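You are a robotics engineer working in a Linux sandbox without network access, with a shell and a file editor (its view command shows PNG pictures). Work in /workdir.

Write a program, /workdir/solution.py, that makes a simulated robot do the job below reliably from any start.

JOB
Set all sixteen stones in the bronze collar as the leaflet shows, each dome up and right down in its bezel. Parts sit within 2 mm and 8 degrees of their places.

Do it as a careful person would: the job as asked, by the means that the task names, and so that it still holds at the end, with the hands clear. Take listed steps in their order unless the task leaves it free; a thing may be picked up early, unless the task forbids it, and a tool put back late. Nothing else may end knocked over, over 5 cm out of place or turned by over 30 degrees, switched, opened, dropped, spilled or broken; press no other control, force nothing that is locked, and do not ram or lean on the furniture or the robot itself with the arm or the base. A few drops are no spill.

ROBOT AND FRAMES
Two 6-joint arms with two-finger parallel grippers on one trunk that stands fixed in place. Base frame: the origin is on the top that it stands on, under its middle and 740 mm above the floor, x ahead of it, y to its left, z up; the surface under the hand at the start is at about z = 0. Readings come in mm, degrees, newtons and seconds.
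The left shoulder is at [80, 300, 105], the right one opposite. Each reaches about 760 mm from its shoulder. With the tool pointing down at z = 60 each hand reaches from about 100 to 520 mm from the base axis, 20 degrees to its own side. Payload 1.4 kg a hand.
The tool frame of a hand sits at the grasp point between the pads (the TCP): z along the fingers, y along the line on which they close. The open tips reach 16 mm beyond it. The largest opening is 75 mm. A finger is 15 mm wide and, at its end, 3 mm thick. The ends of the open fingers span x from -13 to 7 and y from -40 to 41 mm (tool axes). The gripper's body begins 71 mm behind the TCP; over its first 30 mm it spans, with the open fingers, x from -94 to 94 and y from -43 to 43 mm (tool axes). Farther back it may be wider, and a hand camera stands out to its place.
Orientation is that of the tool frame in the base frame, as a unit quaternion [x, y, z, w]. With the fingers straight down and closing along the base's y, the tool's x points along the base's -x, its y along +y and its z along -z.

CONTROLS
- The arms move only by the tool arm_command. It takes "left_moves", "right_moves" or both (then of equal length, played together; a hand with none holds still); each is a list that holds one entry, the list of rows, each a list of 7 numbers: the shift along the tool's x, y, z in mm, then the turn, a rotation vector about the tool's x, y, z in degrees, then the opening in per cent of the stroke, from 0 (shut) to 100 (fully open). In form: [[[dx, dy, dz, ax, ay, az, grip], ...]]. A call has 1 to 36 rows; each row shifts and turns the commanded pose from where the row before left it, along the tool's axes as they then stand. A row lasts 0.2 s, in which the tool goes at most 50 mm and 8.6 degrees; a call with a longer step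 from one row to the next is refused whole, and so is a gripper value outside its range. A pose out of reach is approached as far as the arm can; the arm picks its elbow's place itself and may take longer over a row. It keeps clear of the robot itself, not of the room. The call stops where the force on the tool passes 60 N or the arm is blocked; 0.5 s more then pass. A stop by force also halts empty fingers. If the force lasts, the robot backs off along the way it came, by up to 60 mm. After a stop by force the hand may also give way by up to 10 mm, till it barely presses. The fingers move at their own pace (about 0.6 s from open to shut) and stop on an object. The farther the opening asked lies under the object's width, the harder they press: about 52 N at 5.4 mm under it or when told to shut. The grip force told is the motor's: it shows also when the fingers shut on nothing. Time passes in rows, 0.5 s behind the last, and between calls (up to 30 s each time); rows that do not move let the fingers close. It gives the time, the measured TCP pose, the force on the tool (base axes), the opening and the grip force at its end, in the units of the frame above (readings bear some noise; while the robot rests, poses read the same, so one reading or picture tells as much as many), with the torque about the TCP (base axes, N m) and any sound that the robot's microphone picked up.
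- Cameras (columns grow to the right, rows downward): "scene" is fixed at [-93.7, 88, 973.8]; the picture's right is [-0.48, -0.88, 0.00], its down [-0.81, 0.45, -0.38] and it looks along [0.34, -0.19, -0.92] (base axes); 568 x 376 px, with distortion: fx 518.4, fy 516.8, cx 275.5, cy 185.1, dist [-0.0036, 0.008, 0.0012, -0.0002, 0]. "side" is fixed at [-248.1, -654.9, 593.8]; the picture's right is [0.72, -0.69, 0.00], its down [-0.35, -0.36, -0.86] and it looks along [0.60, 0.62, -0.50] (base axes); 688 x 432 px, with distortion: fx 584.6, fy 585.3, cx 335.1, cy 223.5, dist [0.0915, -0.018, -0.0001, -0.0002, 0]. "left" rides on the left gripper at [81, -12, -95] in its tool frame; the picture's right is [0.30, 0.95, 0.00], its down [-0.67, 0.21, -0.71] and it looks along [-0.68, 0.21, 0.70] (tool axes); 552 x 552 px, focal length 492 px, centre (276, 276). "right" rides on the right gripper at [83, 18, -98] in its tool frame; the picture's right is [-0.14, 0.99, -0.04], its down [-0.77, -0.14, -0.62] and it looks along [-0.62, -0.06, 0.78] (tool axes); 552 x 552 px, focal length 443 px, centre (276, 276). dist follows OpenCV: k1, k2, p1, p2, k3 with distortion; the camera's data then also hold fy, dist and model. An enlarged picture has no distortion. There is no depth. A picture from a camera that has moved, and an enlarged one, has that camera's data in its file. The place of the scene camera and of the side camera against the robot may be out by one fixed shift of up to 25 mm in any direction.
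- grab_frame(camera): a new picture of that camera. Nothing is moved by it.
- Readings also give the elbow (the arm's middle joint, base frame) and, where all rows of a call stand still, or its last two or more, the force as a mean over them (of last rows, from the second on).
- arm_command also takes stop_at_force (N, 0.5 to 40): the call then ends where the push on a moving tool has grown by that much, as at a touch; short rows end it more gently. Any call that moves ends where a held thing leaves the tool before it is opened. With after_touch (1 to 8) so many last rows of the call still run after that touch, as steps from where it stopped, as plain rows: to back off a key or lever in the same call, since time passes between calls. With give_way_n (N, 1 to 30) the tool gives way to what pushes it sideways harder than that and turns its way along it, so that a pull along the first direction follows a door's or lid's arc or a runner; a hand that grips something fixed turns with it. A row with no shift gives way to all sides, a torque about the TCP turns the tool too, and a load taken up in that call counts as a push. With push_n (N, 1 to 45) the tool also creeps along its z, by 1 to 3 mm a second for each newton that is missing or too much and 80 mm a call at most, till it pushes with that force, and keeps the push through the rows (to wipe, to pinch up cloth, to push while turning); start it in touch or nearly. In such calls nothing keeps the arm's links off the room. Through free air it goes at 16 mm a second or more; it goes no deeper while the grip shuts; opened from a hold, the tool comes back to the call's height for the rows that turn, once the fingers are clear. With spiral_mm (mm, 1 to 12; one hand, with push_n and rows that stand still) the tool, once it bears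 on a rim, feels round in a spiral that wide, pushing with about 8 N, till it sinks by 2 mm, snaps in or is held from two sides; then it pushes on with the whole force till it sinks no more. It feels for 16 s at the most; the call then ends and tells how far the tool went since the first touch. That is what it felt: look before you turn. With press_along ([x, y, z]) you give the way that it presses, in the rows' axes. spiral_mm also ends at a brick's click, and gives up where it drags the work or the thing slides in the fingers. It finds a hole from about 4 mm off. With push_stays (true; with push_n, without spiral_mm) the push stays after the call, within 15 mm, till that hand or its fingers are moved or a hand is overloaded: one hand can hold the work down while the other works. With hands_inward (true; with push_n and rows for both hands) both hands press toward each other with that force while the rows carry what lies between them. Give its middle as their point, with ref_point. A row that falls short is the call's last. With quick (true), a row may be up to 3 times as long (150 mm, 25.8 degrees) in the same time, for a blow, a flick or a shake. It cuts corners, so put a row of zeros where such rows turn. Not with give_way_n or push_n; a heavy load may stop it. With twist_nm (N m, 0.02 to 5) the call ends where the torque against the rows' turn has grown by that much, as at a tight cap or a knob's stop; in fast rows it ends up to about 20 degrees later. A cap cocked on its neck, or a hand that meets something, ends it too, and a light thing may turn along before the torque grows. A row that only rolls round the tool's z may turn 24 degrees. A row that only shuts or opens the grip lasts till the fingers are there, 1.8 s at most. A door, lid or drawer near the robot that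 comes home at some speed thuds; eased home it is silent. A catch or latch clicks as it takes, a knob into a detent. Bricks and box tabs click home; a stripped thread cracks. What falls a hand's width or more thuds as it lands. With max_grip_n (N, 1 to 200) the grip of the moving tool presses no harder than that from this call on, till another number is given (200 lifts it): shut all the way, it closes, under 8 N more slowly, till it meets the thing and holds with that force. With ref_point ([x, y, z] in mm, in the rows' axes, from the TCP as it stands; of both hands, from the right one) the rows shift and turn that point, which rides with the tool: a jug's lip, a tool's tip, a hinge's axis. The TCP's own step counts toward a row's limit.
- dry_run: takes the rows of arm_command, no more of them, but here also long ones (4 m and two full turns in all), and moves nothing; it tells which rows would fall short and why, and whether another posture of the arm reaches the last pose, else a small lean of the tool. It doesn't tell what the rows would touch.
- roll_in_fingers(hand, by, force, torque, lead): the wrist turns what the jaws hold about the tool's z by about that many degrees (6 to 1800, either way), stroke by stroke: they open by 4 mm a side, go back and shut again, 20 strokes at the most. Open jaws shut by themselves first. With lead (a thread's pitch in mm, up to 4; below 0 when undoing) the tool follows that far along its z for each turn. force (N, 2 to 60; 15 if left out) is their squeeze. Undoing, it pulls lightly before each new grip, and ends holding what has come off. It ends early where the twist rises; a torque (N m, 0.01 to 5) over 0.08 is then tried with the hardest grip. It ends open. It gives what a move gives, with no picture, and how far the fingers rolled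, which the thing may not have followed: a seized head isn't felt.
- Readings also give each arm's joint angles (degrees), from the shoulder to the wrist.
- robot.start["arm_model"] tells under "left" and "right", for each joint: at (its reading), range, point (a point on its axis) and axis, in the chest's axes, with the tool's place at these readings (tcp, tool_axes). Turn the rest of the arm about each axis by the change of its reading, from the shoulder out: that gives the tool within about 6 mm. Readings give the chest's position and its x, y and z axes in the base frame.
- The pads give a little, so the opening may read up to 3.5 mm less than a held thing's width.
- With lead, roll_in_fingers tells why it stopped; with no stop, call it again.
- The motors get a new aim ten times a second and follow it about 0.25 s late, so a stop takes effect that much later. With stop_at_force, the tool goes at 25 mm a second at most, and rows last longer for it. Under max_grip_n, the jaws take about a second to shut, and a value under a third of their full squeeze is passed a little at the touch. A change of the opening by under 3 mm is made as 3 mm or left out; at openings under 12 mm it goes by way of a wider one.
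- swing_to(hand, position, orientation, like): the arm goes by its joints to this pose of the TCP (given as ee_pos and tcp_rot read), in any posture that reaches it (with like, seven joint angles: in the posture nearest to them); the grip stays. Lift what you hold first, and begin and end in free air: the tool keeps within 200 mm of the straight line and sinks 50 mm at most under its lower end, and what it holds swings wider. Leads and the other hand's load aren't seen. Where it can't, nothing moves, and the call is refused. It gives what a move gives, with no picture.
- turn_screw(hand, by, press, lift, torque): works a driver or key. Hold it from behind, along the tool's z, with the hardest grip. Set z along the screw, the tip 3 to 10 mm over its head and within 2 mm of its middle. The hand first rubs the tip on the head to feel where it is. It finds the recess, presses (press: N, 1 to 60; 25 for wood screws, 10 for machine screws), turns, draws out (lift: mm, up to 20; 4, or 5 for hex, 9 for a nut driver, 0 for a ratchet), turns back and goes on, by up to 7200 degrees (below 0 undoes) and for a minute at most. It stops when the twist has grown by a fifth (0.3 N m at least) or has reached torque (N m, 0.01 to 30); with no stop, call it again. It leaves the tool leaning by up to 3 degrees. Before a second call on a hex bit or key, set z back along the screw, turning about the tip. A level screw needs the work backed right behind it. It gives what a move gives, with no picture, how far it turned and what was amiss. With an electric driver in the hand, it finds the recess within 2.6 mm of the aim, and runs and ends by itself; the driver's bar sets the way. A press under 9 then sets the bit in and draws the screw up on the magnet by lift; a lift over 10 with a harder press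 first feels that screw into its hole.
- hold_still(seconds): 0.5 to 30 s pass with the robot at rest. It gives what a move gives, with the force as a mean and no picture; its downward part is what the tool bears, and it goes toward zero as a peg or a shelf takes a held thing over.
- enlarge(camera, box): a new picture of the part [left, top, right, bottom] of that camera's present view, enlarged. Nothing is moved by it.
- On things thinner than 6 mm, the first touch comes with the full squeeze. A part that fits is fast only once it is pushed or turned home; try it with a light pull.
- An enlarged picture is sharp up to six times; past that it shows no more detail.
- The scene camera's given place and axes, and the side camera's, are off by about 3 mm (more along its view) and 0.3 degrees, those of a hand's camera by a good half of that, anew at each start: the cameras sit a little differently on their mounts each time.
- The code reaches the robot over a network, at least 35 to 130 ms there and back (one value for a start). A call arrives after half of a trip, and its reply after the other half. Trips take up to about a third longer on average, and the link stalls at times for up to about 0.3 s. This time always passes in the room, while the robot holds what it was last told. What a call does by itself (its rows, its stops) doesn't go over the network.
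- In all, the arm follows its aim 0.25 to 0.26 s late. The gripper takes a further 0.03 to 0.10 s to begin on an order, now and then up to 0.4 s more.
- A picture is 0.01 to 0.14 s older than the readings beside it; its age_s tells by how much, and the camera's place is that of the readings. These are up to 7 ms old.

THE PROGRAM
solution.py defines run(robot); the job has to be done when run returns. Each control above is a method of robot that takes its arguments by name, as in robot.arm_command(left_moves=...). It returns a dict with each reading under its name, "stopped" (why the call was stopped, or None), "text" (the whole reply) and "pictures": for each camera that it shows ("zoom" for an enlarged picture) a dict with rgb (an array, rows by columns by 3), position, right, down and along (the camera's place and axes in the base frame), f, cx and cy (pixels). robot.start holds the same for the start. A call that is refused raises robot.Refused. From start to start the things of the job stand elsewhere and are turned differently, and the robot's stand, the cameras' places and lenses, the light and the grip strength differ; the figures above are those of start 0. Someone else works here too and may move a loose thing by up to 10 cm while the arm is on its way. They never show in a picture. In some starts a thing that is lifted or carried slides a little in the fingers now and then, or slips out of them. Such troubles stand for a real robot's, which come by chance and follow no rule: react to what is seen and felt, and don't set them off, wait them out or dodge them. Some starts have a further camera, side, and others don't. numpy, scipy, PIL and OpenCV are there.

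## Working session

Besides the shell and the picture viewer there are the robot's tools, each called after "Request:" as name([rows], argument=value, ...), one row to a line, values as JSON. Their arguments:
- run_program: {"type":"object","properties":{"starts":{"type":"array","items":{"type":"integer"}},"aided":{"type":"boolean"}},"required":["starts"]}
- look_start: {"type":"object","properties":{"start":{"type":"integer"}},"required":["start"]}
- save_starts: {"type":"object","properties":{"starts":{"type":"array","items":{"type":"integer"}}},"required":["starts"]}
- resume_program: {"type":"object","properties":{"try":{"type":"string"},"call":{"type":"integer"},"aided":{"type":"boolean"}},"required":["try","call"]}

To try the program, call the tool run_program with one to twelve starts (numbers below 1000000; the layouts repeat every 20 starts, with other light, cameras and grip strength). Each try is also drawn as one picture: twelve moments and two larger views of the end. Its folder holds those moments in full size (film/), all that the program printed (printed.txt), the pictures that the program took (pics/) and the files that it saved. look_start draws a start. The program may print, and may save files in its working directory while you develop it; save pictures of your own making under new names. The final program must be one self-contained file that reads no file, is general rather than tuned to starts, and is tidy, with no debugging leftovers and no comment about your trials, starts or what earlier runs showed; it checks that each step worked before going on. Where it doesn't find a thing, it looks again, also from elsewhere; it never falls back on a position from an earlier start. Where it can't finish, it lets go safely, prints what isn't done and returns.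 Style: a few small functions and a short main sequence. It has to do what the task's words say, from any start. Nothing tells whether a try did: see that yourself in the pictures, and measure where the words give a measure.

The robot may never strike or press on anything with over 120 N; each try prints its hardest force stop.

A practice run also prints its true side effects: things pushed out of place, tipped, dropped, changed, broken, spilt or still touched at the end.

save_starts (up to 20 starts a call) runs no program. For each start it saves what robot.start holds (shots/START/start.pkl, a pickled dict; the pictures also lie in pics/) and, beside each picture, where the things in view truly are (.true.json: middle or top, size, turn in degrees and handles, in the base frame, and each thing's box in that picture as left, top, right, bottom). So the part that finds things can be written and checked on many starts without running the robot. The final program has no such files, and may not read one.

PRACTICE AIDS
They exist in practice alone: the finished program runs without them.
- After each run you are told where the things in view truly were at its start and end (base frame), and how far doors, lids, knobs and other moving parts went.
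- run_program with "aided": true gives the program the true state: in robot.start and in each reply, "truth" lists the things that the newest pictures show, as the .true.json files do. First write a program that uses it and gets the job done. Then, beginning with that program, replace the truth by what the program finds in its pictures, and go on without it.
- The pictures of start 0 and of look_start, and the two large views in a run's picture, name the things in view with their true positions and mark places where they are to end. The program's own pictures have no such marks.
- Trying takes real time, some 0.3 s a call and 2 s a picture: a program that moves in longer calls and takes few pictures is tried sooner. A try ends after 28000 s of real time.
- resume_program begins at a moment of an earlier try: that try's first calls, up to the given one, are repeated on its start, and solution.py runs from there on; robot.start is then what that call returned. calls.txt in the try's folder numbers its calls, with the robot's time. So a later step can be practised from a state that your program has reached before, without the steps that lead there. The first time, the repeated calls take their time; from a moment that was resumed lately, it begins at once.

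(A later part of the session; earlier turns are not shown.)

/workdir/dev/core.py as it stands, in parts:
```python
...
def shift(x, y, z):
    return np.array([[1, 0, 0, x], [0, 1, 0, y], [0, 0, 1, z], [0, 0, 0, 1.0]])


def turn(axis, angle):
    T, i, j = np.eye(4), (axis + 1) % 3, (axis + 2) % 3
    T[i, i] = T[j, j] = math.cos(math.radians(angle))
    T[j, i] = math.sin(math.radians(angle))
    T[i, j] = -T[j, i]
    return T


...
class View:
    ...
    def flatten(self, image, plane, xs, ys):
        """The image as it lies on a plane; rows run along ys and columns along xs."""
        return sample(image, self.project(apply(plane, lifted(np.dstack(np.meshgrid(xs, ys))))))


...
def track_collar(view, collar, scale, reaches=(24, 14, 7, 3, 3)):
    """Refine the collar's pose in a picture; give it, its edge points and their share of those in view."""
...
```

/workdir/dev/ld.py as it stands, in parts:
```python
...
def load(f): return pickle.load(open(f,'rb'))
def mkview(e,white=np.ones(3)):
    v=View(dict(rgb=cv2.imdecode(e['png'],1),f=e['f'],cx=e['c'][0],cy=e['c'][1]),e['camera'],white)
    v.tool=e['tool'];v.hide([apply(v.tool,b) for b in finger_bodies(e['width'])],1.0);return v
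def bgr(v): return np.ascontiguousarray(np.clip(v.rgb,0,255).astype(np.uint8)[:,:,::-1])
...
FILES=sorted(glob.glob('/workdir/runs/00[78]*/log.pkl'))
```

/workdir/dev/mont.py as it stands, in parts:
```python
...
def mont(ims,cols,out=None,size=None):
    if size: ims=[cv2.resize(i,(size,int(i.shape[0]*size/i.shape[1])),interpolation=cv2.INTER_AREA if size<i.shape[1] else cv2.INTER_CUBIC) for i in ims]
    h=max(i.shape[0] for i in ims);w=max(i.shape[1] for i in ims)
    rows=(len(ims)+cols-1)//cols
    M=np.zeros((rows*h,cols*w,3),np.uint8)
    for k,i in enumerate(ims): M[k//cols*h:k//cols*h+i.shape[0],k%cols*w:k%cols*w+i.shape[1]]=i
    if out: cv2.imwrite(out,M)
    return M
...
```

```bash
cd /workdir && cat src/p3_arm.py src/p4_collar.py
```

```text
# ---------------------------------------------------------------- the arms

UPPER_ARM, FOREARM, WRIST_DROP = 264.0, (245.0, 60.0), 74.0
DOWN = turn(Y, 180)
WRIST_TO_TOOL = shift(-44, 0, -166.3) @ DOWN
JOINT_LOW = np.array([-135, -75, 24, -84, 8, -114])
JOINT_HIGH = np.array([150, 105, 171, 85, 172, 114])
BASE_PLAY = 0.11
STROKE = 75.0
TIP = 16.0
# A finger from its tip up: z, least x, greatest x and thickness, in the tool's axes.
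FINGER = ((16, -5, 7, 3), (-6, -30, 8, 9), (-50, -90, 10, 28), (-72, -90, 10, 28))


def link_frames(side, q):
    """Frames of the hand's pitch link and of the tool; side is 1 for the left arm, else -1."""
    pitch = (shift(60, 300 * side, 105) @ turn(Z, -side * q[0]) @ shift(20, 0, 0) @ turn(Y, q[1])
             @ shift(0, 0, UPPER_ARM) @ turn(Y, q[2] - 90) @ shift(FOREARM[0], 0, FOREARM[1])
             @ turn(Y, q[3] - 90) @ shift(0, 0, -WRIST_DROP))
    return pitch, pitch @ turn(X, side * (q[4] - 90)) @ turn(Z, side * q[5]) @ WRIST_TO_TOOL


def forward(side, q):
    return link_frames(side, q)[1]


def inverse(side, tool):
    """Joint angles for a tool pose; out of reach, those of the stretched arm."""
    wrist = tool @ inv(WRIST_TO_TOOL)
    x, y, z = wrist[:3, 3] - (60, 300 * side, 105)
    swing = math.degrees(math.atan2(y, x))
    R = turn(Z, -swing) @ wrist
    pitch, lean, roll = math.atan2(R[0, 2], R[2, 2]), math.asin(-R[1, 2]), math.atan2(R[1, 0], R[1, 1])
    out, up = math.hypot(x, y) - 20 + WRIST_DROP * math.sin(pitch), z + WRIST_DROP * math.cos(pitch)
    span, fore = math.hypot(out, up), math.hypot(*FOREARM)
    rise = math.acos(np.clip((UPPER_ARM ** 2 + span ** 2 - fore ** 2) / (2 * UPPER_ARM * span), -1, 1))
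    bend = math.acos(np.clip((span ** 2 - UPPER_ARM ** 2 - fore ** 2) / (2 * UPPER_ARM * fore), -1, 1))
    shoulder, elbow = math.atan2(out, up) - rise, bend + math.atan2(FOREARM[1], FOREARM[0])
    return np.degrees([-side * math.radians(swing), shoulder, elbow, pitch + math.pi - shoulder - elbow,
                       math.pi / 2 + side * lean, side * roll])


def joint_room(q):
    return min((q - JOINT_LOW).min(), (JOINT_HIGH - q).min())


def finger_bodies(width):
    """Convex pieces of the fingers and the palm, in the tool's axes."""
    bodies = [np.array([(x, sign * (width / 2 + out), z) for z, x0, x1, thick in pair
                        for x in (x0, x1) for out in (0, thick)])
              for sign in (1, -1) for pair in zip(FINGER, FINGER[1:])]
    return bodies + [np.array(list(product((-90, 5), (-45, 45), (-58, -72))), float)]


class Arm:
    """One arm, with a model of how its true pose differs from its readings."""

    # Spread of the errors: base pose, offsets of joints 2 to 6, wrist sag, camera bracket.
    ERROR_SIGMA = np.array([4, 4, 4, 1, 1, 3, 1, 1, 3, 3, 3, 0.6, 0.6, 2.5, 2.5, 2.5, 0.25, 0.25, 0.25])

    def __init__(self, robot, hand):
        self.robot, self.hand, self.side = robot, hand, 1 if hand == "left" else -1
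        self.reply = robot.start
        picture = robot.start["pictures"][hand]
        axes = Rotation.from_matrix(np.transpose(robot.start["arm_model"][hand]["tool_axes"]))
        self.aim = pose(axes.as_matrix(), self.read("ee_pos"))
        self.bracket = inv(self.aim) @ camera_pose(picture)
        self.eye = self.bracket.copy()
        self.white = np.ones(3)
        self.lens = View(picture, self.eye, self.white)
        self.errors = np.zeros(len(self.ERROR_SIGMA))
        self.play = 0.0
        self.opening = STROKE

    def read(self, name):
        return self.reply[f"{self.hand}_{name}"]

    def reading(self):
        return pose(Rotation.from_quat(self.read("tcp_rot")).as_matrix(), self.read("ee_pos"))

    def joints(self):
        return inverse(self.side, self.reading())

    def camera_at(self, q, play=0.0, errors=None):
        e = self.errors if errors is None else errors
        sag = np.sin(np.radians([q[1] + q[2] + q[3] - 180, q[4] - 90])) * e[11:13]
        q = q + (play, e[6], e[7], e[8] - sag[0], e[9] - sag[1], e[10])
        base = shift(60, 300 * self.side, 105)
        return base @ untwist(e) @ inv(base) @ forward(self.side, q) @ self.bracket @ untwist(e[13:])

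    def tool(self):
        """Where the tool truly is."""
        return self.camera_at(self.joints(), self.play) @ inv(self.eye)

    def solve(self, tool):
        """The joint readings at which the tool truly has this pose."""
        q, camera = inverse(self.side, tool), tool @ self.eye
        for _ in range(3):
            q = inverse(self.side, camera @ inv(self.camera_at(q)) @ forward(self.side, q))
        return q

    def line(self, start, goal, step):
        """Joint angles along a straight way on which the hand turns as the joints allow."""
        first, last = forward(self.side, start), forward(self.side, goal)
        count = math.ceil(max(distance(first, last) / step, np.abs(goal - start).max() / 6, 1))
        way = []
        for share in np.arange(1, count + 1) / count:
            q = start + share * (goal - start)
            tool = forward(self.side, q)
            tool[:3, 3] = first[:3, 3] + share * (last - first)[:3, 3]
            straight = inverse(self.side, tool)
            way.append(np.clip(straight, JOINT_LOW - 1, JOINT_HIGH + 1))
        return way

    def play_rows(self, rows, **options):
        before = self.joints()[0]
        moves = {f"{self.hand}_moves": [[[*map(float, row), 100 * self.opening / STROKE] for row in rows]]}
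        try:
            self.reply = self.robot.arm_command(**moves, **options)
        except self.robot.Refused as refusal:
            raise Trouble(f"a move was refused: {refusal}") from refusal
        self.play = np.clip(self.play + before - self.joints()[0], -BASE_PLAY, BASE_PLAY)
        return self.reply["stopped"]

    def rows_along(self, way):
        rows, last = [], self.aim
        for tool in (forward(self.side, q) for q in way):
            step = twist(inv(last) @ tool)
            parts = math.ceil(max(np.linalg.norm(step[:3]) / 48, np.linalg.norm(step[3:]) / 8.4, 1))
            stops = [untwist(step * i / parts) for i in range(parts + 1)]
            rows += [twist(inv(a) @ b) for a, b in zip(stops, stops[1:])]
            last = tool
        return rows

    def follow(self, way, **options):
        """Move through these joint angles; tell why the move was stopped, if it was."""
        rows, goal = self.rows_along(way), forward(self.side, way[-1])
        for i in range(0, len(rows), 36):
            stopped = self.play_rows(rows[i:i + 36], **options)
            if stopped:
                self.aim = self.reading()
                return stopped
        self.aim = goal @ untwist(0.7 * twist(inv(goal) @ self.reading()))
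        return None

    def go(self, tool, step=30.0, **options):
        goal = self.solve(tool)
        if joint_room(goal) < -2:
            raise Trouble("a pose is out of reach")
        return self.follow(self.line(inverse(self.side, self.aim), goal, step), **options)

    def settle(self, tool, within=0.7, step=10.0):
        """Go to a pose and correct what the soft joints leave over."""
        for _ in range(5):
            if self.go(tool, step):
                raise Trouble("the hand met something")
            if distance(self.tool(), tool) < within:
                break

    def set_opening(self, width, **options):
        self.opening = float(np.clip(width, 0, STROKE))
        self.play_rows(np.zeros((3, 6)), **options)
        return self.read("width")

    def look(self, point=None, radius=0.0):
        """A picture from the hand: all of it, or enlarged round a point."""
        height, width = self.lens.hidden.shape
        box = [0, 0, width, height]
        if point is not None:
            self.lens.camera = self.tool() @ self.eye
            half = int(np.clip(radius * self.lens.px_per_mm(point), width / 12, min(width, height) / 2))
            u, v = np.clip(self.lens.project(point), half, (width - half, height - half))
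            box = [int(u) - half, int(v) - half, int(u) + half, int(v) + half]
        picture = self.robot.enlarge(camera=self.hand, box=box)["pictures"]["zoom"]
        q = inverse(self.side, camera_pose(picture) @ inv(self.bracket))
        view = View(picture, self.camera_at(q, self.play), self.white)
        view.joints, view.play, view.tool = q, self.play, view.camera @ inv(self.eye)
        view.hide([apply(view.tool, body) for body in finger_bodies(self.read("width"))], 1.0)
        return view

    def gazing(self, point, rotation, reach):
        """The tool pose that shows a point from that far, in the free half of the picture."""
        sight = unit(self.eye[:3, :3] @ (0, -0.26, 1))
        return shift(*point) @ rotation @ shift(*-(self.eye[:3, 3] + reach * sight))


# ---------------------------------------------------------------- seeing the collar

def goldness(rgb):
    return (rgb[..., 1] - rgb[..., 2]) / (rgb[..., 1] + rgb[..., 2] + 12)


def peak_offset(values, index):
    """Sub-sample place of each row's peak."""
    rows = np.arange(len(index))
    a, b, c = (values[rows, index + i] for i in (-1, 0, 1))
    return np.clip(0.5 * (a - c) / np.minimum(a - 2 * b + c, -1e-6), -1, 1)


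def collar_edges(view, camera, scale, reach):
    """Search across the expected outline for the step from bronze to the dark pad."""
    points = COLLAR_EDGE * scale
    uv = view.project(points, camera)
    normal = unit(view.project(points + 0.1 * np.cross(UP, COLLAR_NORMAL), camera) - uv)[:, ::-1] * (-1, 1)
    steps = np.arange(-reach - 5, reach + 5.1, 0.5)
    lines = uv[:, None] + normal[:, None] * steps[:, None]
    rgb, shown = sample(view.rgb, lines), view.shows(lines)
    gold, level = goldness(rgb), rgb @ (0.4, 0.6, -0.7)
    fall = -ndimage.gaussian_filter1d(level, 1.5, axis=1, order=1)[:, 10:-10]
    inside, outside = np.s_[:, 2:-18], np.s_[:, 18:-2]
    score = fall / (np.abs(level[inside]) + 10) * shown[inside] * shown[outside]
    score *= (gold[inside] - gold[outside] > 0.13) & (gold[inside] > 0.2)
    best = np.clip(score.argmax(1), 1, score.shape[1] - 2)
    found = score[np.arange(len(best)), best] > 0.02
    edge = uv + normal * (steps[best + 10] + 0.5 * peak_offset(fall, best))[:, None]
    return found, edge[found], normal[found], shown.all(1).sum()


def track_collar(view, collar, scale, reaches=(24, 14, 7, 3, 3)):
    """Refine the collar's pose in a picture; give it, its edge points and their share of those in view."""
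    camera, bias = inv(collar) @ view.camera, np.zeros(2)
    for reach in reaches:
        found, edge, normal, expected = collar_edges(view, camera, scale, reach)
        if found.sum() < 30:
            return collar, 0, 0.0
        points = COLLAR_EDGE[found] * scale
        wall = np.outer(((camera[:3, 3] - points) * COLLAR_NORMAL[found]).sum(1) > 0, UP)
        for _ in range(4):
            state = np.r_[np.zeros(6), bias]
            miss, J = jacobian(lambda v: v[6] + (normal * (
                view.project(points - wall * v[7], camera @ untwist(v)) - edge)).sum(1), state)
            noise = max(0.15, 1.5 * np.median(np.abs(miss)))
            weight = 1 / (noise ** 2 + (miss / 2) ** 2 + (miss / 3) ** 4 / noise ** 2)
            step = newton_step(miss, J, weight, state, [10, 10, 10, 3, 3, 3, 0.3, 0.15])
            camera, bias = camera @ untwist(step), bias + step[6:]
    count = int((np.abs(miss) < 0.8).sum())
    return view.camera @ inv(camera), count, count / max(expected, 1)


def search_collar(view, scales, height):
    """Find the collar anywhere in a picture; give its pose and scale, or None."""
    xs, ys = np.arange(-100, 720, 4), np.arange(-480, 480, 4)
    gold = np.clip(10 * (goldness(view.rgb) - 0.36), -1, 1) * (1 - view.hidden)
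    top, matches = view.flatten(gold, shift(0, 0, height), xs, ys), []
    for scale, yaw in product(scales, range(0, 360, 7)):
        pattern = np.zeros((101, 101), np.float32)
        for polygon, value in ((PAD, -1), (COLLAR, 1)):
            corners = apply(turn(Z, yaw), lifted(polygon))[:, :2] * scale / 4 + 50
            cv2.fillPoly(pattern, [np.round(corners * 16).astype(np.int32)], value, shift=4)
        _, score, _, (i, j) = cv2.minMaxLoc(cv2.matchTemplate(top, pattern, cv2.TM_CCORR))
        matches.append((score, scale, shift(xs[i + 50], ys[j + 50], height) @ turn(Z, yaw)))
    matches.sort(key=lambda match: -match[0])
    fits = [(*track_collar(view, guess, scale, (30, 20, 12, 6, 3, 3)), scale) for _, scale, guess in matches[:8]]
    collar, count, share, scale = max(fits, key=lambda fit: fit[1])
    if count < 0.6 * len(COLLAR_EDGE) or share < 0.8 or angle_between(collar[:3, Z], UP) > 12:
        return None
    return collar, scale


def fit_calibration(arms, sightings, collar, scale):
    """Fit the arms' errors and the collar's pose and scale to all sightings of the collar."""
    sigma = np.concatenate([[100, 100, 20, 30, 0.1]] + [Arm.ERROR_SIGMA] * len(arms))
    prior = np.r_[collar[:2, 3], 28, heading(collar), 1, np.zeros(len(sigma) - 5)]
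    x = np.concatenate([collar[:3, 3], [heading(collar), scale]] + [arm.errors for arm in arms])
    focus = shift(0, -50, 220)

    def misses(x):
        errors, result = dict(zip(arms, np.split(x[5:], len(arms)))), []
        for arm, view, seen in sightings:
            camera = shift(*x[:3]) @ turn(Z, x[3]) @ pose(seen[:3, :3], seen[:3, 3] * x[4])
            model = arm.camera_at(view.joints, view.play, errors[arm])
            result.append(twist(inv(model @ focus) @ camera @ focus) / (0.4, 0.4, 0.4, 0.1, 0.1, 0.1))
        return np.concatenate(result)

    for softness in (1e3, 10, 3):
        miss, J = jacobian(misses, x)
        x = x + newton_step(miss, J, 1 / np.hypot(1, miss / softness), x - prior, sigma)
    for arm, errors in zip(arms, np.split(x[5:], len(arms))):
        arm.errors = errors
    return shift(*x[:3]) @ turn(Z, x[3]), x[4], np.sqrt(np.mean(misses(x) ** 2))
```

```bash
cd /workdir && cat src/p7_scene.py solution.py dev/ld.py dev/mont.py
```

```text
# ---------------------------------------------------------------- the bench, and ways through it

COLLAR_HEIGHT = 32.0
BLOCK_LOW, BLOCK_HIGH = np.array([-147, -150, -COLLAR_HEIGHT]), np.array([147, 43, 0.0])
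CARRY_HEIGHT = 62.0


def box(frame, low, high):
    """An obstacle: the transform into its own axes, and its half size."""
    low, high = np.asarray(low, float), np.asarray(high, float)
    return inv(frame @ shift(*(low + high) / 2)), (high - low) / 2


def gaps(points, boxes):
    """Distance of each point from the nearest box, negative inside."""
    frames, halves = (np.array(column) for column in zip(*boxes))
    over = np.abs(points @ frames[:, :3, :3].transpose(0, 2, 1) + frames[:, None, :3, 3]) - halves[:, None]
    return (np.linalg.norm(np.maximum(over, 0), axis=2) + np.minimum(over.max(2), 0)).min(0)


def finger_points():
    zs, *columns = np.array(FINGER[::-1], float).T
    levels = [(z, *(np.interp(z, zs, c) for c in columns)) for z in (16, 11, 5, -3, -14, -30, -50, -72)]
    return np.array([(x, y, z) for z, x0, x1, thick in levels for x in np.linspace(x0, x1, 4) for y in (0, thick)])


FINGER_POINTS = finger_points()


class Scene:
    """What is known of the bench; the leaflet is given a wide berth until it has been seen."""

    def __init__(self, robot):
        self.arms = [Arm(robot, "left"), Arm(robot, "right")]
        self.collar, self.scale = None, 1.0
        self.leaflet = box(shift(400, 0, 0) @ turn(Y, 20), (0, -270, 0), (200, 270, 400))
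        self.trays, self.stones = [], []

    def table(self):
        return 0.0 if self.collar is None else self.collar[Z, 3] - COLLAR_HEIGHT * self.scale

    def obstacles(self, without=None):
        boxes = [box(shift(0, 0, self.table()), (-500, -900, -100), (900, 900, 0)), self.leaflet,
                 box(np.eye(4), (-55, -55, 0), (55, 55, 110)), box(np.eye(4), (-90, -25, 0), (25, 25, 900))]
        if self.collar is None:
            return boxes + [box(np.eye(4), (90, -290, 0), (470, 230, 50))]
        boxes.append(box(self.collar, BLOCK_LOW * self.scale, BLOCK_HIGH * self.scale))
        return boxes + self.trays + [stone.box() for stone in self.stones if stone is not without]


def clearance(arm, q, width, boxes):
    """The least room that the hand has at these joint angles, from the boxes and from its own arm."""
    camera = arm.camera_at(q)
    tool, pitch = camera @ inv(arm.eye), link_frames(arm.side, q)[0]
    finger = FINGER_POINTS + (0, width / 2, 0)
    local = np.vstack([finger, finger * (1, -1, 1), (-44, 0, -100), (20, 0, -105)])
    points = np.vstack([apply(tool, local), camera[:3, 3], apply(pitch, [(0, 0, 0), (65, 0, 0), (0, 0, 74)])])
    radii = np.r_[0.08 * (TIP - local[:-2, Z]), 50, 20, 24, 45, 48, 55]
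    shoulder = shift(60, 300 * arm.side, 105) @ turn(Z, -arm.side * q[0]) @ shift(20, 0, 0)
    own = [box(shoulder, (-62, -46, -110), (36, 46, 36)),
           box(shoulder @ turn(Y, q[1]), (-34, -40, 0), (34, 40, UPPER_ARM))]
    return (gaps(points, boxes + own) - radii).min()


def find_way(scene, arm, goal, without=None):
    """Joint angles of a free way to the goal: straight, over the top, or by the middle of the arm's range."""
    start, boxes = inverse(arm.side, arm.aim), scene.obstacles(without)
    width = max(arm.opening, arm.read("width"))
    height = scene.table() + COLLAR_HEIGHT + CARRY_HEIGHT

    def raised(q, toward=None):
        tool = forward(arm.side, q)
        tool[Z, 3] = max(tool[Z, 3], height)
        if toward is not None:
            tool[:2, 3] = toward
        return np.clip(inverse(arm.side, tool), JOINT_LOW, JOINT_HIGH)

    middle = (280, 200 * arm.side)
    ends = [(forward(arm.side, q), clearance(arm, q, width, boxes)) for q in (start, goal)]

    def free(q):
        tool = forward(arm.side, q)
        needed = min(18, *(room - 2.5 + 0.15 * distance(tool, end) for end, room in ends))
        return clearance(arm, q, width, boxes) > min(needed, 3 if tool[Z, 3] > height - 5 else 18)

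    for stops in ([], [raised(start), raised(goal)],
                  [raised(start), raised(start, middle), raised(goal, middle), raised(goal)]):
        stops = [start, *stops, goal]
        way = [q for a, b in zip(stops, stops[1:]) if np.abs(a - b).max() > 0.01 for q in arm.line(a, b, 30)]
        if all(map(free, way)):
            return way or [goal]
    return None


def travel(scene, arm, tool, without=None):
    way = find_way(scene, arm, arm.solve(tool), without)
    if way is None:
        raise Trouble("no free way for the hand")
    if arm.follow(way):
        raise Trouble("the hand was stopped on its way")


GAZES = [(turn(Z, yaw) @ turn(Y, pitch) @ turn(X, lean) @ DOWN, 0.2 * abs(lean))
         for yaw, pitch, lean in product(range(-180, 180, 15), range(-60, 31, 10), (-25, -12, 0, 12, 25))]


def aim_camera(scene, arm, point, reach, cost, height=0.0):
    """Bring the camera to face a point; cost rates the direction from the point to the camera."""
    boxes, now, options = scene.obstacles(), arm.joints(), []
    back = -unit(arm.eye[:3, :3] @ (0, -0.26, 1))
    for rating, rotation in sorted(((cost(R[:3, :3] @ back) + extra, R) for R, extra in GAZES), key=lambda g: g[0]):
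        if options and rating > min(option[0] for option in options) + 5:
            break
        tool = arm.gazing(point, rotation, reach)
        if tool[Z, 3] < height or joint_room(inverse(arm.side, tool)) < -6:
            continue
        q = arm.solve(tool)
        if joint_room(q) > 0 and clearance(arm, q, STROKE, boxes) > 15:
            options.append((rating + 0.08 * np.abs(q - now).max(), q))
    for _, q in sorted(options, key=lambda option: option[0])[:8]:
        way = find_way(scene, arm, q)
        if way is not None and not arm.follow(way):
            return True
    return False


def toward(direction):
    return lambda sight: angle_between(sight, np.asarray(direction, float))


import sys, pickle, time
sys.path.insert(0,'/workdir/dev')
from core import *
np.set_printoptions(precision=2, suppress=True, linewidth=200)
def run(robot):
    log=[]; out=open('log.txt','w')
    scene=Scene(robot);arms=scene.arms
    def snap(arm,tag,point=None,radius=0,**k):
        v=arm.look(point,radius)
        log.append(dict(tag=tag,hand=arm.hand,png=cv2.imencode('.png',v.rgb.round().astype(np.uint8))[1],f=v.f,c=v.centre,camera=v.camera,tool=v.tool,width=arm.read('width'),**k))
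        return v
    def park(arm): travel(scene,arm,shift(270,330*arm.side,170)@turn(Y,-15)@DOWN)
    def free(arm,T,z=95):
        P=apply(T,[[-134,0,-166],[-94,60,-50],[-94,-60,-50],[90,0,-95],[0,40,16],[0,-40,16]])
        r=np.hypot(P[:,0]-60,P[:,1]-300*arm.side)
        return joint_room(arm.solve(T))>0 and (P[:,0]-0.5*P[:,2]).max()<400 and P[:,2].min()>z and r.min()>110 and P[:,0].min()>70
    for arm in arms: arm.go(shift(270,330*arm.side,170)@turn(Y,-15)@DOWN)
    sightings=[];collar=None;rng=np.random.default_rng(0)
    for arm in arms:
        s=arm.side
        print(aim_camera(scene,arm,np.array((290,-30,30)),420,toward((-.2,.4*s,1))),arm.joints(),file=out)
        v=snap(arm,'first')
        r=search_collar(v,(0.9,1,1.1),28)
        if r is None:
            print('search failed',arm.hand)
            if collar is None: return
        else:
            c,sc=r; seen=inv(c)@v.camera; seen[:3,3]/=sc; sightings.append((arm,v,seen))
            if collar is None: collar,scale=c,sc
            collar,scale,e=fit_calibration(arms,sightings,collar,scale)
        mid=apply(collar,(0,-55,0));cands=[]
        for _ in range(600):
            T=arm.gazing(mid+np.r_[rng.uniform(-40,40,2),0],turn(Z,-s*rng.uniform(-50,150))@turn(Y,rng.uniform(-30,30))@turn(X,rng.uniform(-25,25))@DOWN,rng.uniform(190,380))
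            if free(arm,T) and T[2,3]<260: cands.append((T,arm.solve(T)))
        Q=[arm.joints()];pick=[]
        for k in range(10):
            T,q=max(cands,key=lambda c:min(np.linalg.norm((c[1]-p)*(2,1,1,1,1.5,.5)) for p in Q));Q.append(q);pick.append((T,q))
        while pick:
            i=int(np.argmin([np.abs(q-arm.joints()).max() for T,q in pick]));T,q=pick.pop(i)
            st=arm.follow(arm.line(arm.joints(),q,30)); v=snap(arm,'cal')
            c,n,sh=track_collar(v,collar,scale)
            print(st,twist(inv(forward(s,q))@arm.reading()),n,round(sh,2),twist(inv(collar)@c),file=out)
            if sh>.7:
                seen=inv(c)@v.camera; seen[:3,3]/=scale; sightings.append((arm,v,seen))
                collar,scale,e=fit_calibration(arms,sightings,collar,scale)
        print(twist(collar),scale,e,arm.errors,file=out)
        scene.collar,scene.scale=collar,scale
        for z in (90,170):
            if aim_camera(scene,arm,np.array((540,-20,z)),480,toward((-1,.35*s,.45))): snap(arm,'leaflet')
        park(arm)
        for w in (50,0):
            w=arm.set_opening(w)
            for sg in (1,-1)[:1+(w>10)]: snap(arm,'tip',apply(arm.tool(),(6,sg*(w/2+1),14)),5)
        arm.set_opening(75)
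    truth=robot.start['truth'];b=truth[0]
    M=collar@inv(shift(*b['centre'][:2],b['foot_top_z'][1]-4*scale)@turn(Z,b['yaw'])@shift(0,53*scale,0))
    for arm in arms:
        s=arm.side
        def best(p,reach,want):
            c=[]
            for yaw,pit,lean in product(range(-180,180,20),range(-30,31,10),(-20,0,20)):
                T=arm.gazing(p,turn(Z,yaw)@turn(Y,pit)@turn(X,lean)@DOWN,reach)
                c.append((angle_between((T@arm.eye)[:3,3]-p,np.array(want))+abs(lean)*.2+abs(yaw)*.02,T))
            c.sort(key=lambda c:c[0])
            return next((T for _,T in c if free(arm,T,65)),None)
        for y,x in ((170,200),(170,390),(340,390),(340,220)):
            if aim_camera(scene,arm,np.array([x,y*s,10.]),340,toward(UP)): snap(arm,'survey')
        for want in ((-.3,0,1),(-.5,s*.9,1)):
          for t in truth[1:]:
            if t['centre'][1]*s<0: continue
            p=apply(M,t['centre'])
            if aim_camera(scene,arm,p,220,toward(want),75): snap(arm,'stone',p,30,truth=t,p=p)
            else: print('no view',t,file=out)
        for r,a in ((68,0),(68,27*s),(68,81*s),(107,0),(107,21*s),(107,84*s)):
            p=apply(collar,lifted(polar(r*scale,a)))
            if not aim_camera(scene,arm,p,190,toward((0,0,1) if s>0 else (-.6,-.6,1))): continue
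            v=snap(arm,'full');c,n,sh=track_collar(v,collar,scale);snap(arm,'bezel',p,22,collar=c,at=(r,a))
        park(arm)
    pickle.dump(dict(log=log,collar=collar,scale=scale,truth=truth,M=M,errors=[a.errors for a in arms]),open('log.pkl','wb'))
import sys;sys.path.insert(0,'/workdir/dev')
from core import *
from mont import mont
import pickle,glob,time
np.set_printoptions(precision=2, suppress=True, linewidth=200)
def load(f): return pickle.load(open(f,'rb'))
def mkview(e,white=np.ones(3)):
    v=View(dict(rgb=cv2.imdecode(e['png'],1),f=e['f'],cx=e['c'][0],cy=e['c'][1]),e['camera'],white)
    v.tool=e['tool'];v.hide([apply(v.tool,b) for b in finger_bodies(e['width'])],1.0);return v
def bgr(v): return np.ascontiguousarray(np.clip(v.rgb,0,255).astype(np.uint8)[:,:,::-1])
def poly(im,uv,col=(0,255,0),closed=True): cv2.polylines(im,[np.round((np.clip(uv,-5e3,5e3)-.5)*16).astype(np.int32)],closed,col,1,cv2.LINE_AA,4)
FILES=sorted(glob.glob('/workdir/runs/00[78]*/log.pkl'))
import sys,cv2,numpy as np
def mont(ims,cols,out=None,size=None):
    if size: ims=[cv2.resize(i,(size,int(i.shape[0]*size/i.shape[1])),interpolation=cv2.INTER_AREA if size<i.shape[1] else cv2.INTER_CUBIC) for i in ims]
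    h=max(i.shape[0] for i in ims);w=max(i.shape[1] for i in ims)
    rows=(len(ims)+cols-1)//cols
    M=np.zeros((rows*h,cols*w,3),np.uint8)
    for k,i in enumerate(ims): M[k//cols*h:k//cols*h+i.shape[0],k%cols*w:k%cols*w+i.shape[1]]=i
    if out: cv2.imwrite(out,M)
    return M
if __name__=='__main__':
    out,cols,size=sys.argv[1],int(sys.argv[2]),int(sys.argv[3])
    ims=[]
    for f in sys.argv[4:]:
        i=cv2.imread(f); cv2.putText(i,f.split('/')[-1][:-4],(3,18),0,0.6,(0,255,255),1); ims.append(i)
    mont(ims,cols,out,size or None)
```

View /workdir/start0/pics/000_side.png

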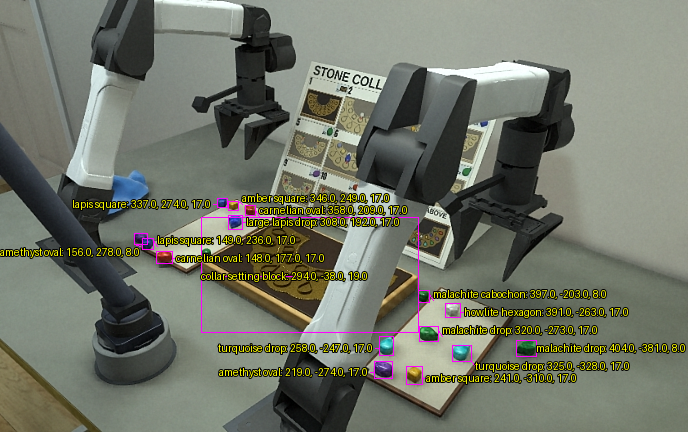

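```bash
cd /workdir && cat > dev/t6.py <<'E'
from ld import *
d=load(FILES[1]);ims=[]
for e in d['log']:
    if e['tag']=='bezel': ims.append(bgr(mkview(e)))
print(len(ims),ims[0].shape)
mont(ims,4,'out/m.png',380)
E
cd dev && cd .. && PYTHONPATH=dev python dev/t6.py
```

```text
Traceback (most recent call last):
  File "/workdir/dev/t6.py", line 1, in <module>
    from ld import *
  File "/workdir/dev/ld.py", line 2, in <module>
    from core import *
  File "/workdir/dev/core.py", line 11, in <module>
    import cv2
ModuleNotFoundError: No module named 'cv2'
```

View /workdir/out/m.png

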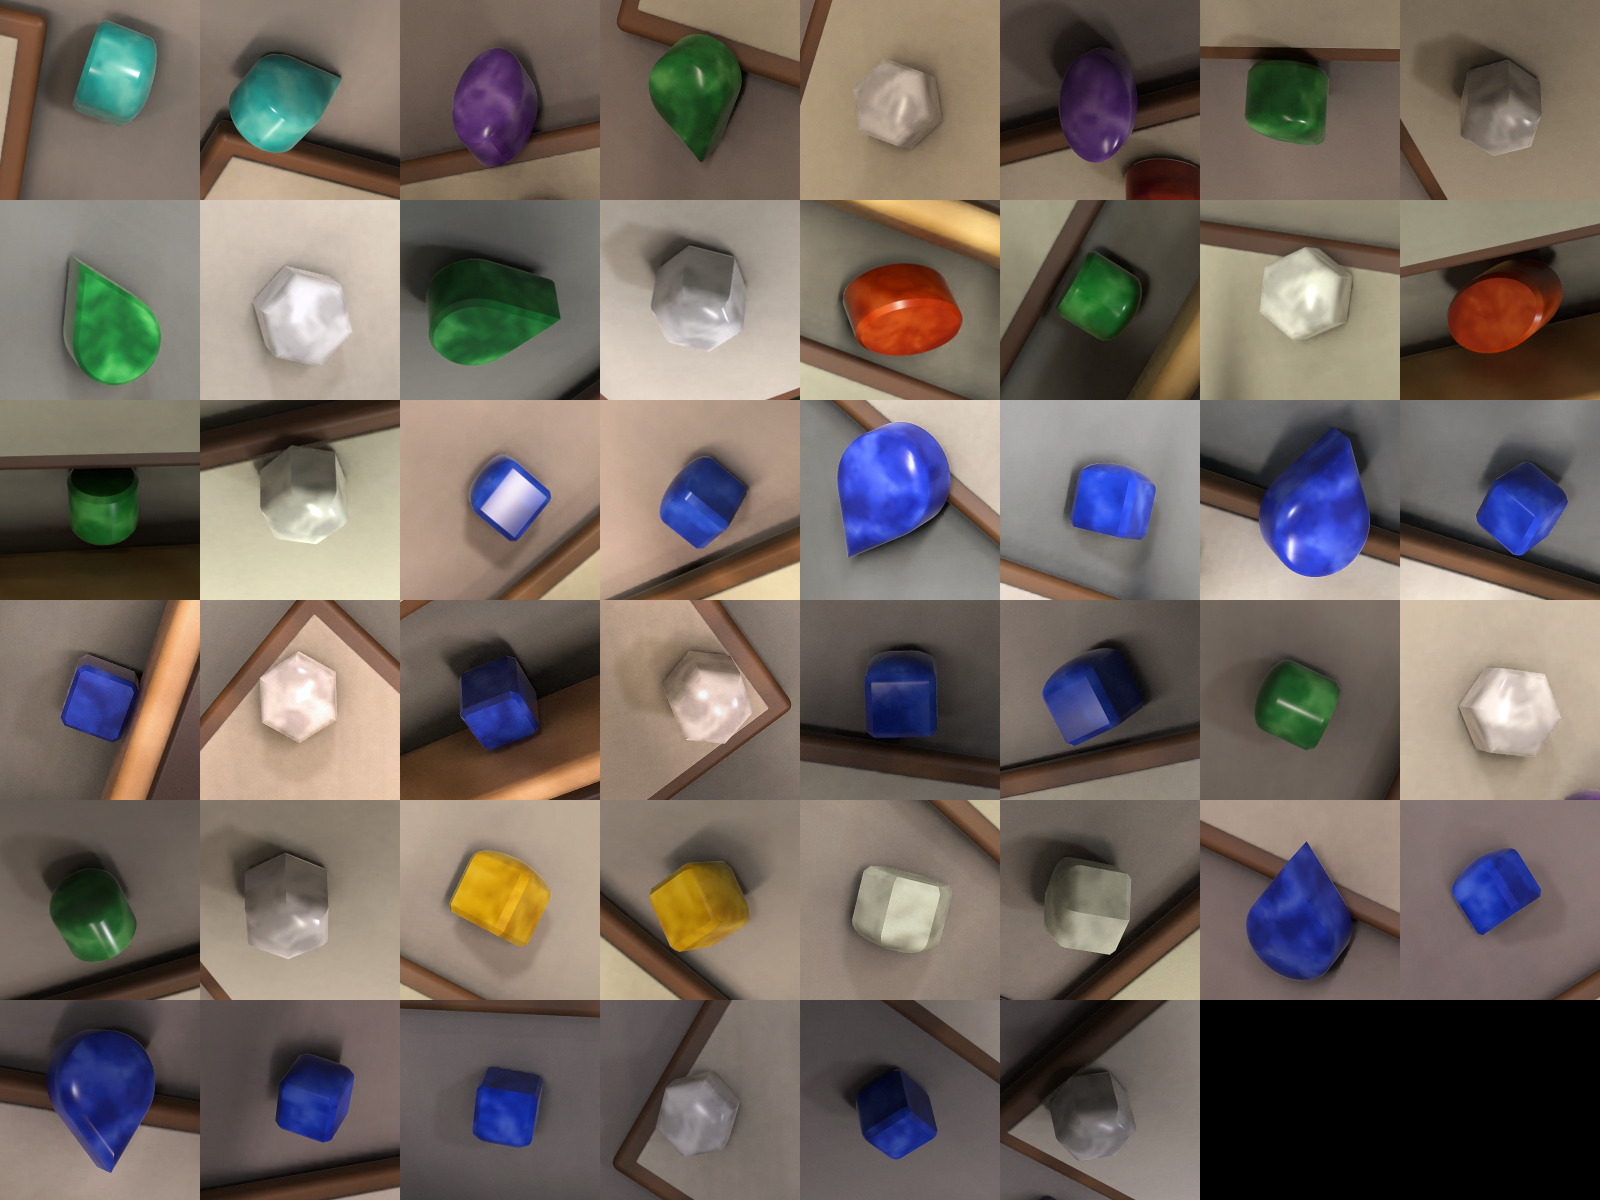

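```bash
cd /workdir && python dev/t6.py
```

```text
12 (552, 552, 3)
```

View /workdir/out/m.png

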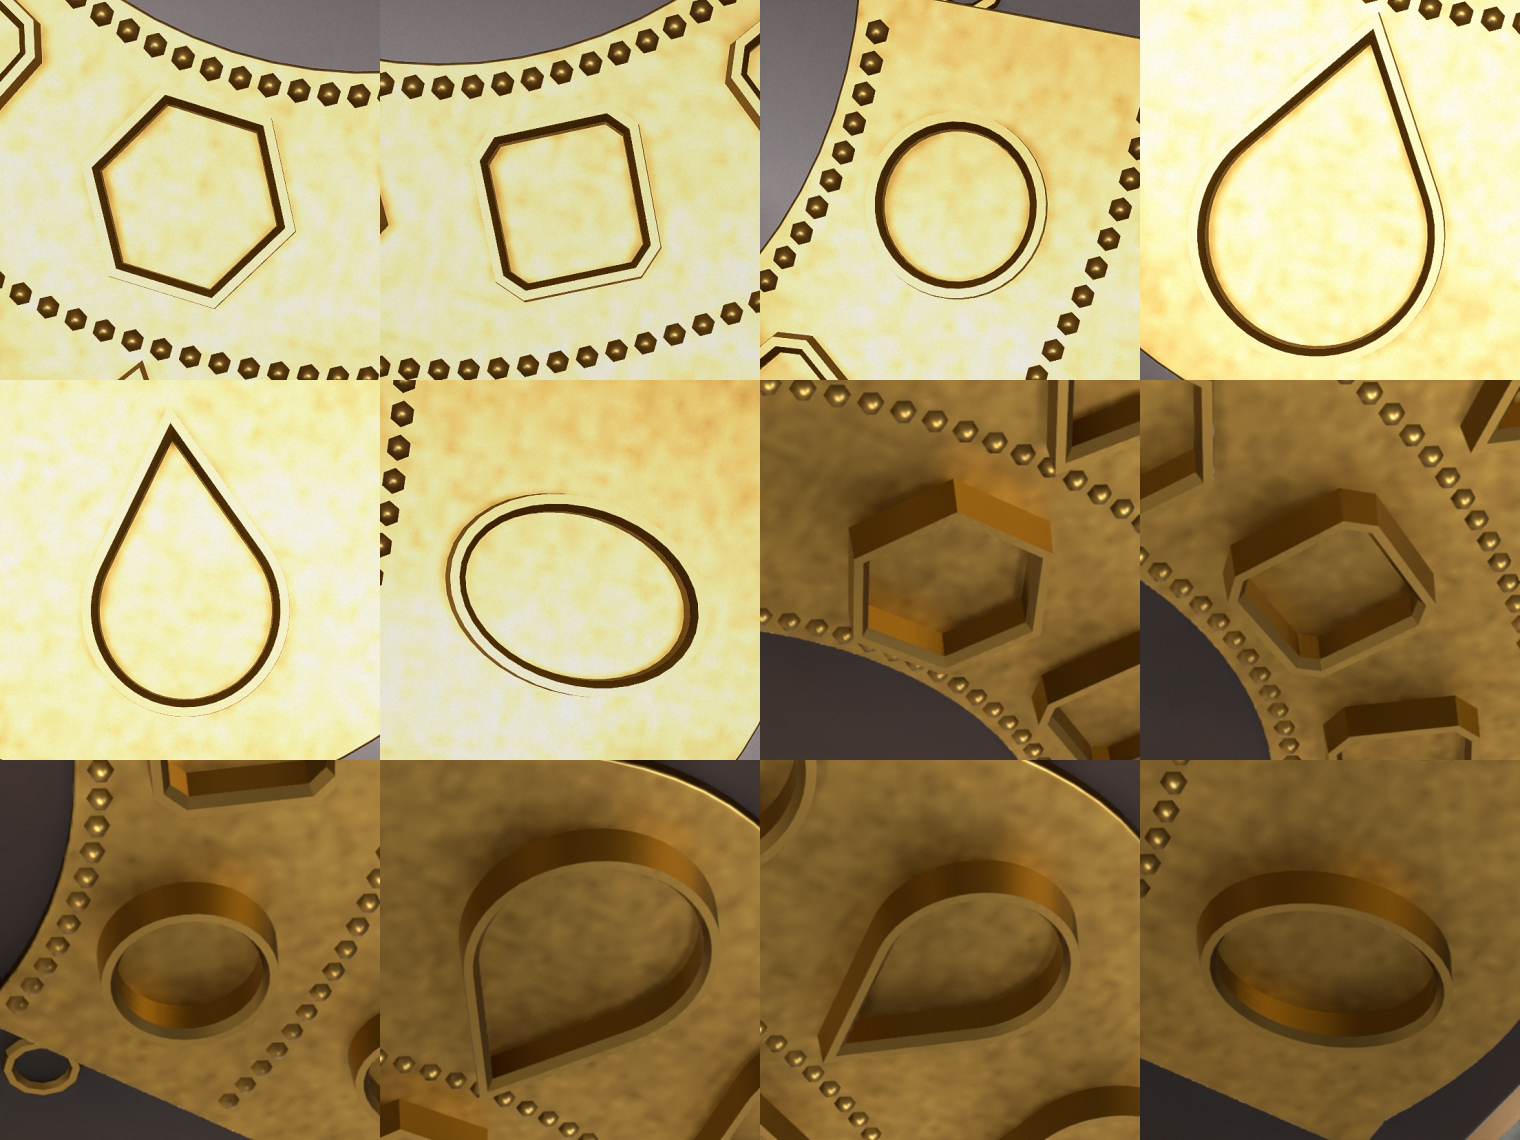

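```bash
cd /workdir && cat > dev/t6.py <<'E'
from ld import *
ims=[]
xs=np.arange(-20,20.01,.1)
for f in (FILES[1],FILES[2]):
  d=load(f)
  for e in d['log']:
    if e['tag']=='bezel':
        v=mkview(e);r,a=e['at'];s=d['scale']
        P=e['collar']@turn(Z,a)@shift(0,-r*s,5*s)
        im=np.clip(v.flatten(v.rgb,P,xs*s,-xs*s),0,255).astype(np.uint8)[:,:,::-1].copy()
        for k in range(0,401,50):
            for j in range(0,401,50): cv2.drawMarker(im,(k,j),(255,0,0),0,7 if (k,j)!=(200,200) else 20)
        ims.append(im)
mont(ims[:12],4,'out/m.png')
E
python dev/t6.py
```

```text
(no output)
```

View /workdir/out/m.png

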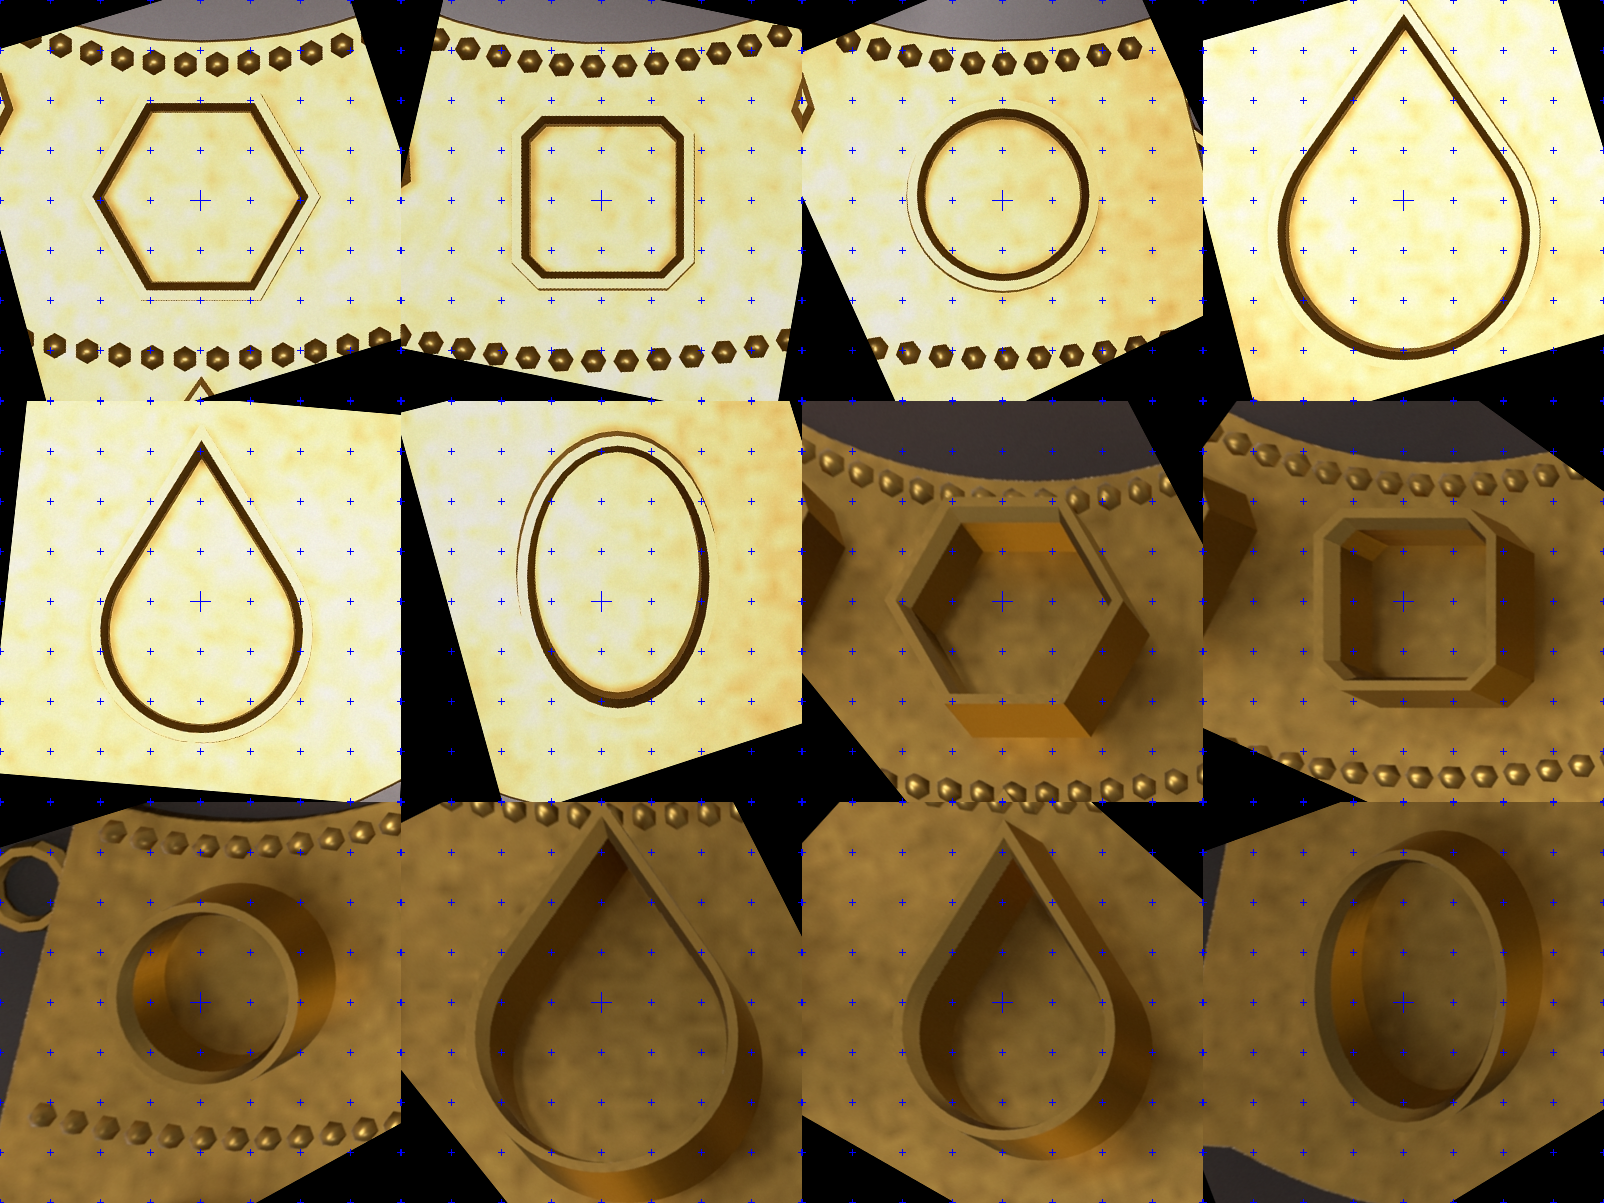

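```bash
cd /workdir && cat > dev/t7.py <<'E'
from ld import *
V=[]
for f in FILES:
  d=load(f)
  for e in d['log']:
    if e['tag'] in('full',) or (e['tag']=='cal' and e['hand']=='right'):
        v=mkview(e);s=d['scale']
        c,n,sh=track_collar(v,d['collar'],s)
        if sh>.8 and n>200: V.append((e,c,s))
pickle.dump(V,open('out/cv.pkl','wb'));print(len(V))
xs=np.arange(-135,135.01,.125);ys=np.arange(20,-135.01,-.125)
for h in (4.4,4.8,5.2):
  acc=0;w=0
  for e,c,s in V:
    v=mkview(e)
    g=np.log(v.rgb[...,1]+10).astype(np.float32)
    im=v.flatten(g,c@shift(0,0,h*s),xs*s,ys*s);m=v.flatten((1-v.hidden).astype(np.float32),c@shift(0,0,h*s),xs*s,ys*s)
    m=cv2.erode(m,np.ones((15,15)))>.99
    im=cv2.GaussianBlur(im,(0,0),1)
    G=np.hypot(cv2.Sobel(im,-1,1,0),cv2.Sobel(im,-1,0,1))
    acc=acc+np.minimum(G,1.0)*m;w=w+m
  A=acc/np.maximum(w,1);print(h,np.percentile(A,[99,99.8]))
  np.save(f'out/A{h}.npy',A.astype(np.float32))
  if h==4.8: cv2.imwrite('out/m.png',np.clip(A/np.percentile(A,99.9)*255,0,255))
E
python dev/t7.py
```

```text
131
4.4 [0.52 0.61]
4.8 [0.51 0.6 ]
5.2 [0.48 0.55][ WARN:0@86.512] global loadsave.cpp:1063 imwrite_ Unsupported depth image for selected encoder is fallbacked to CV_8U.
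```

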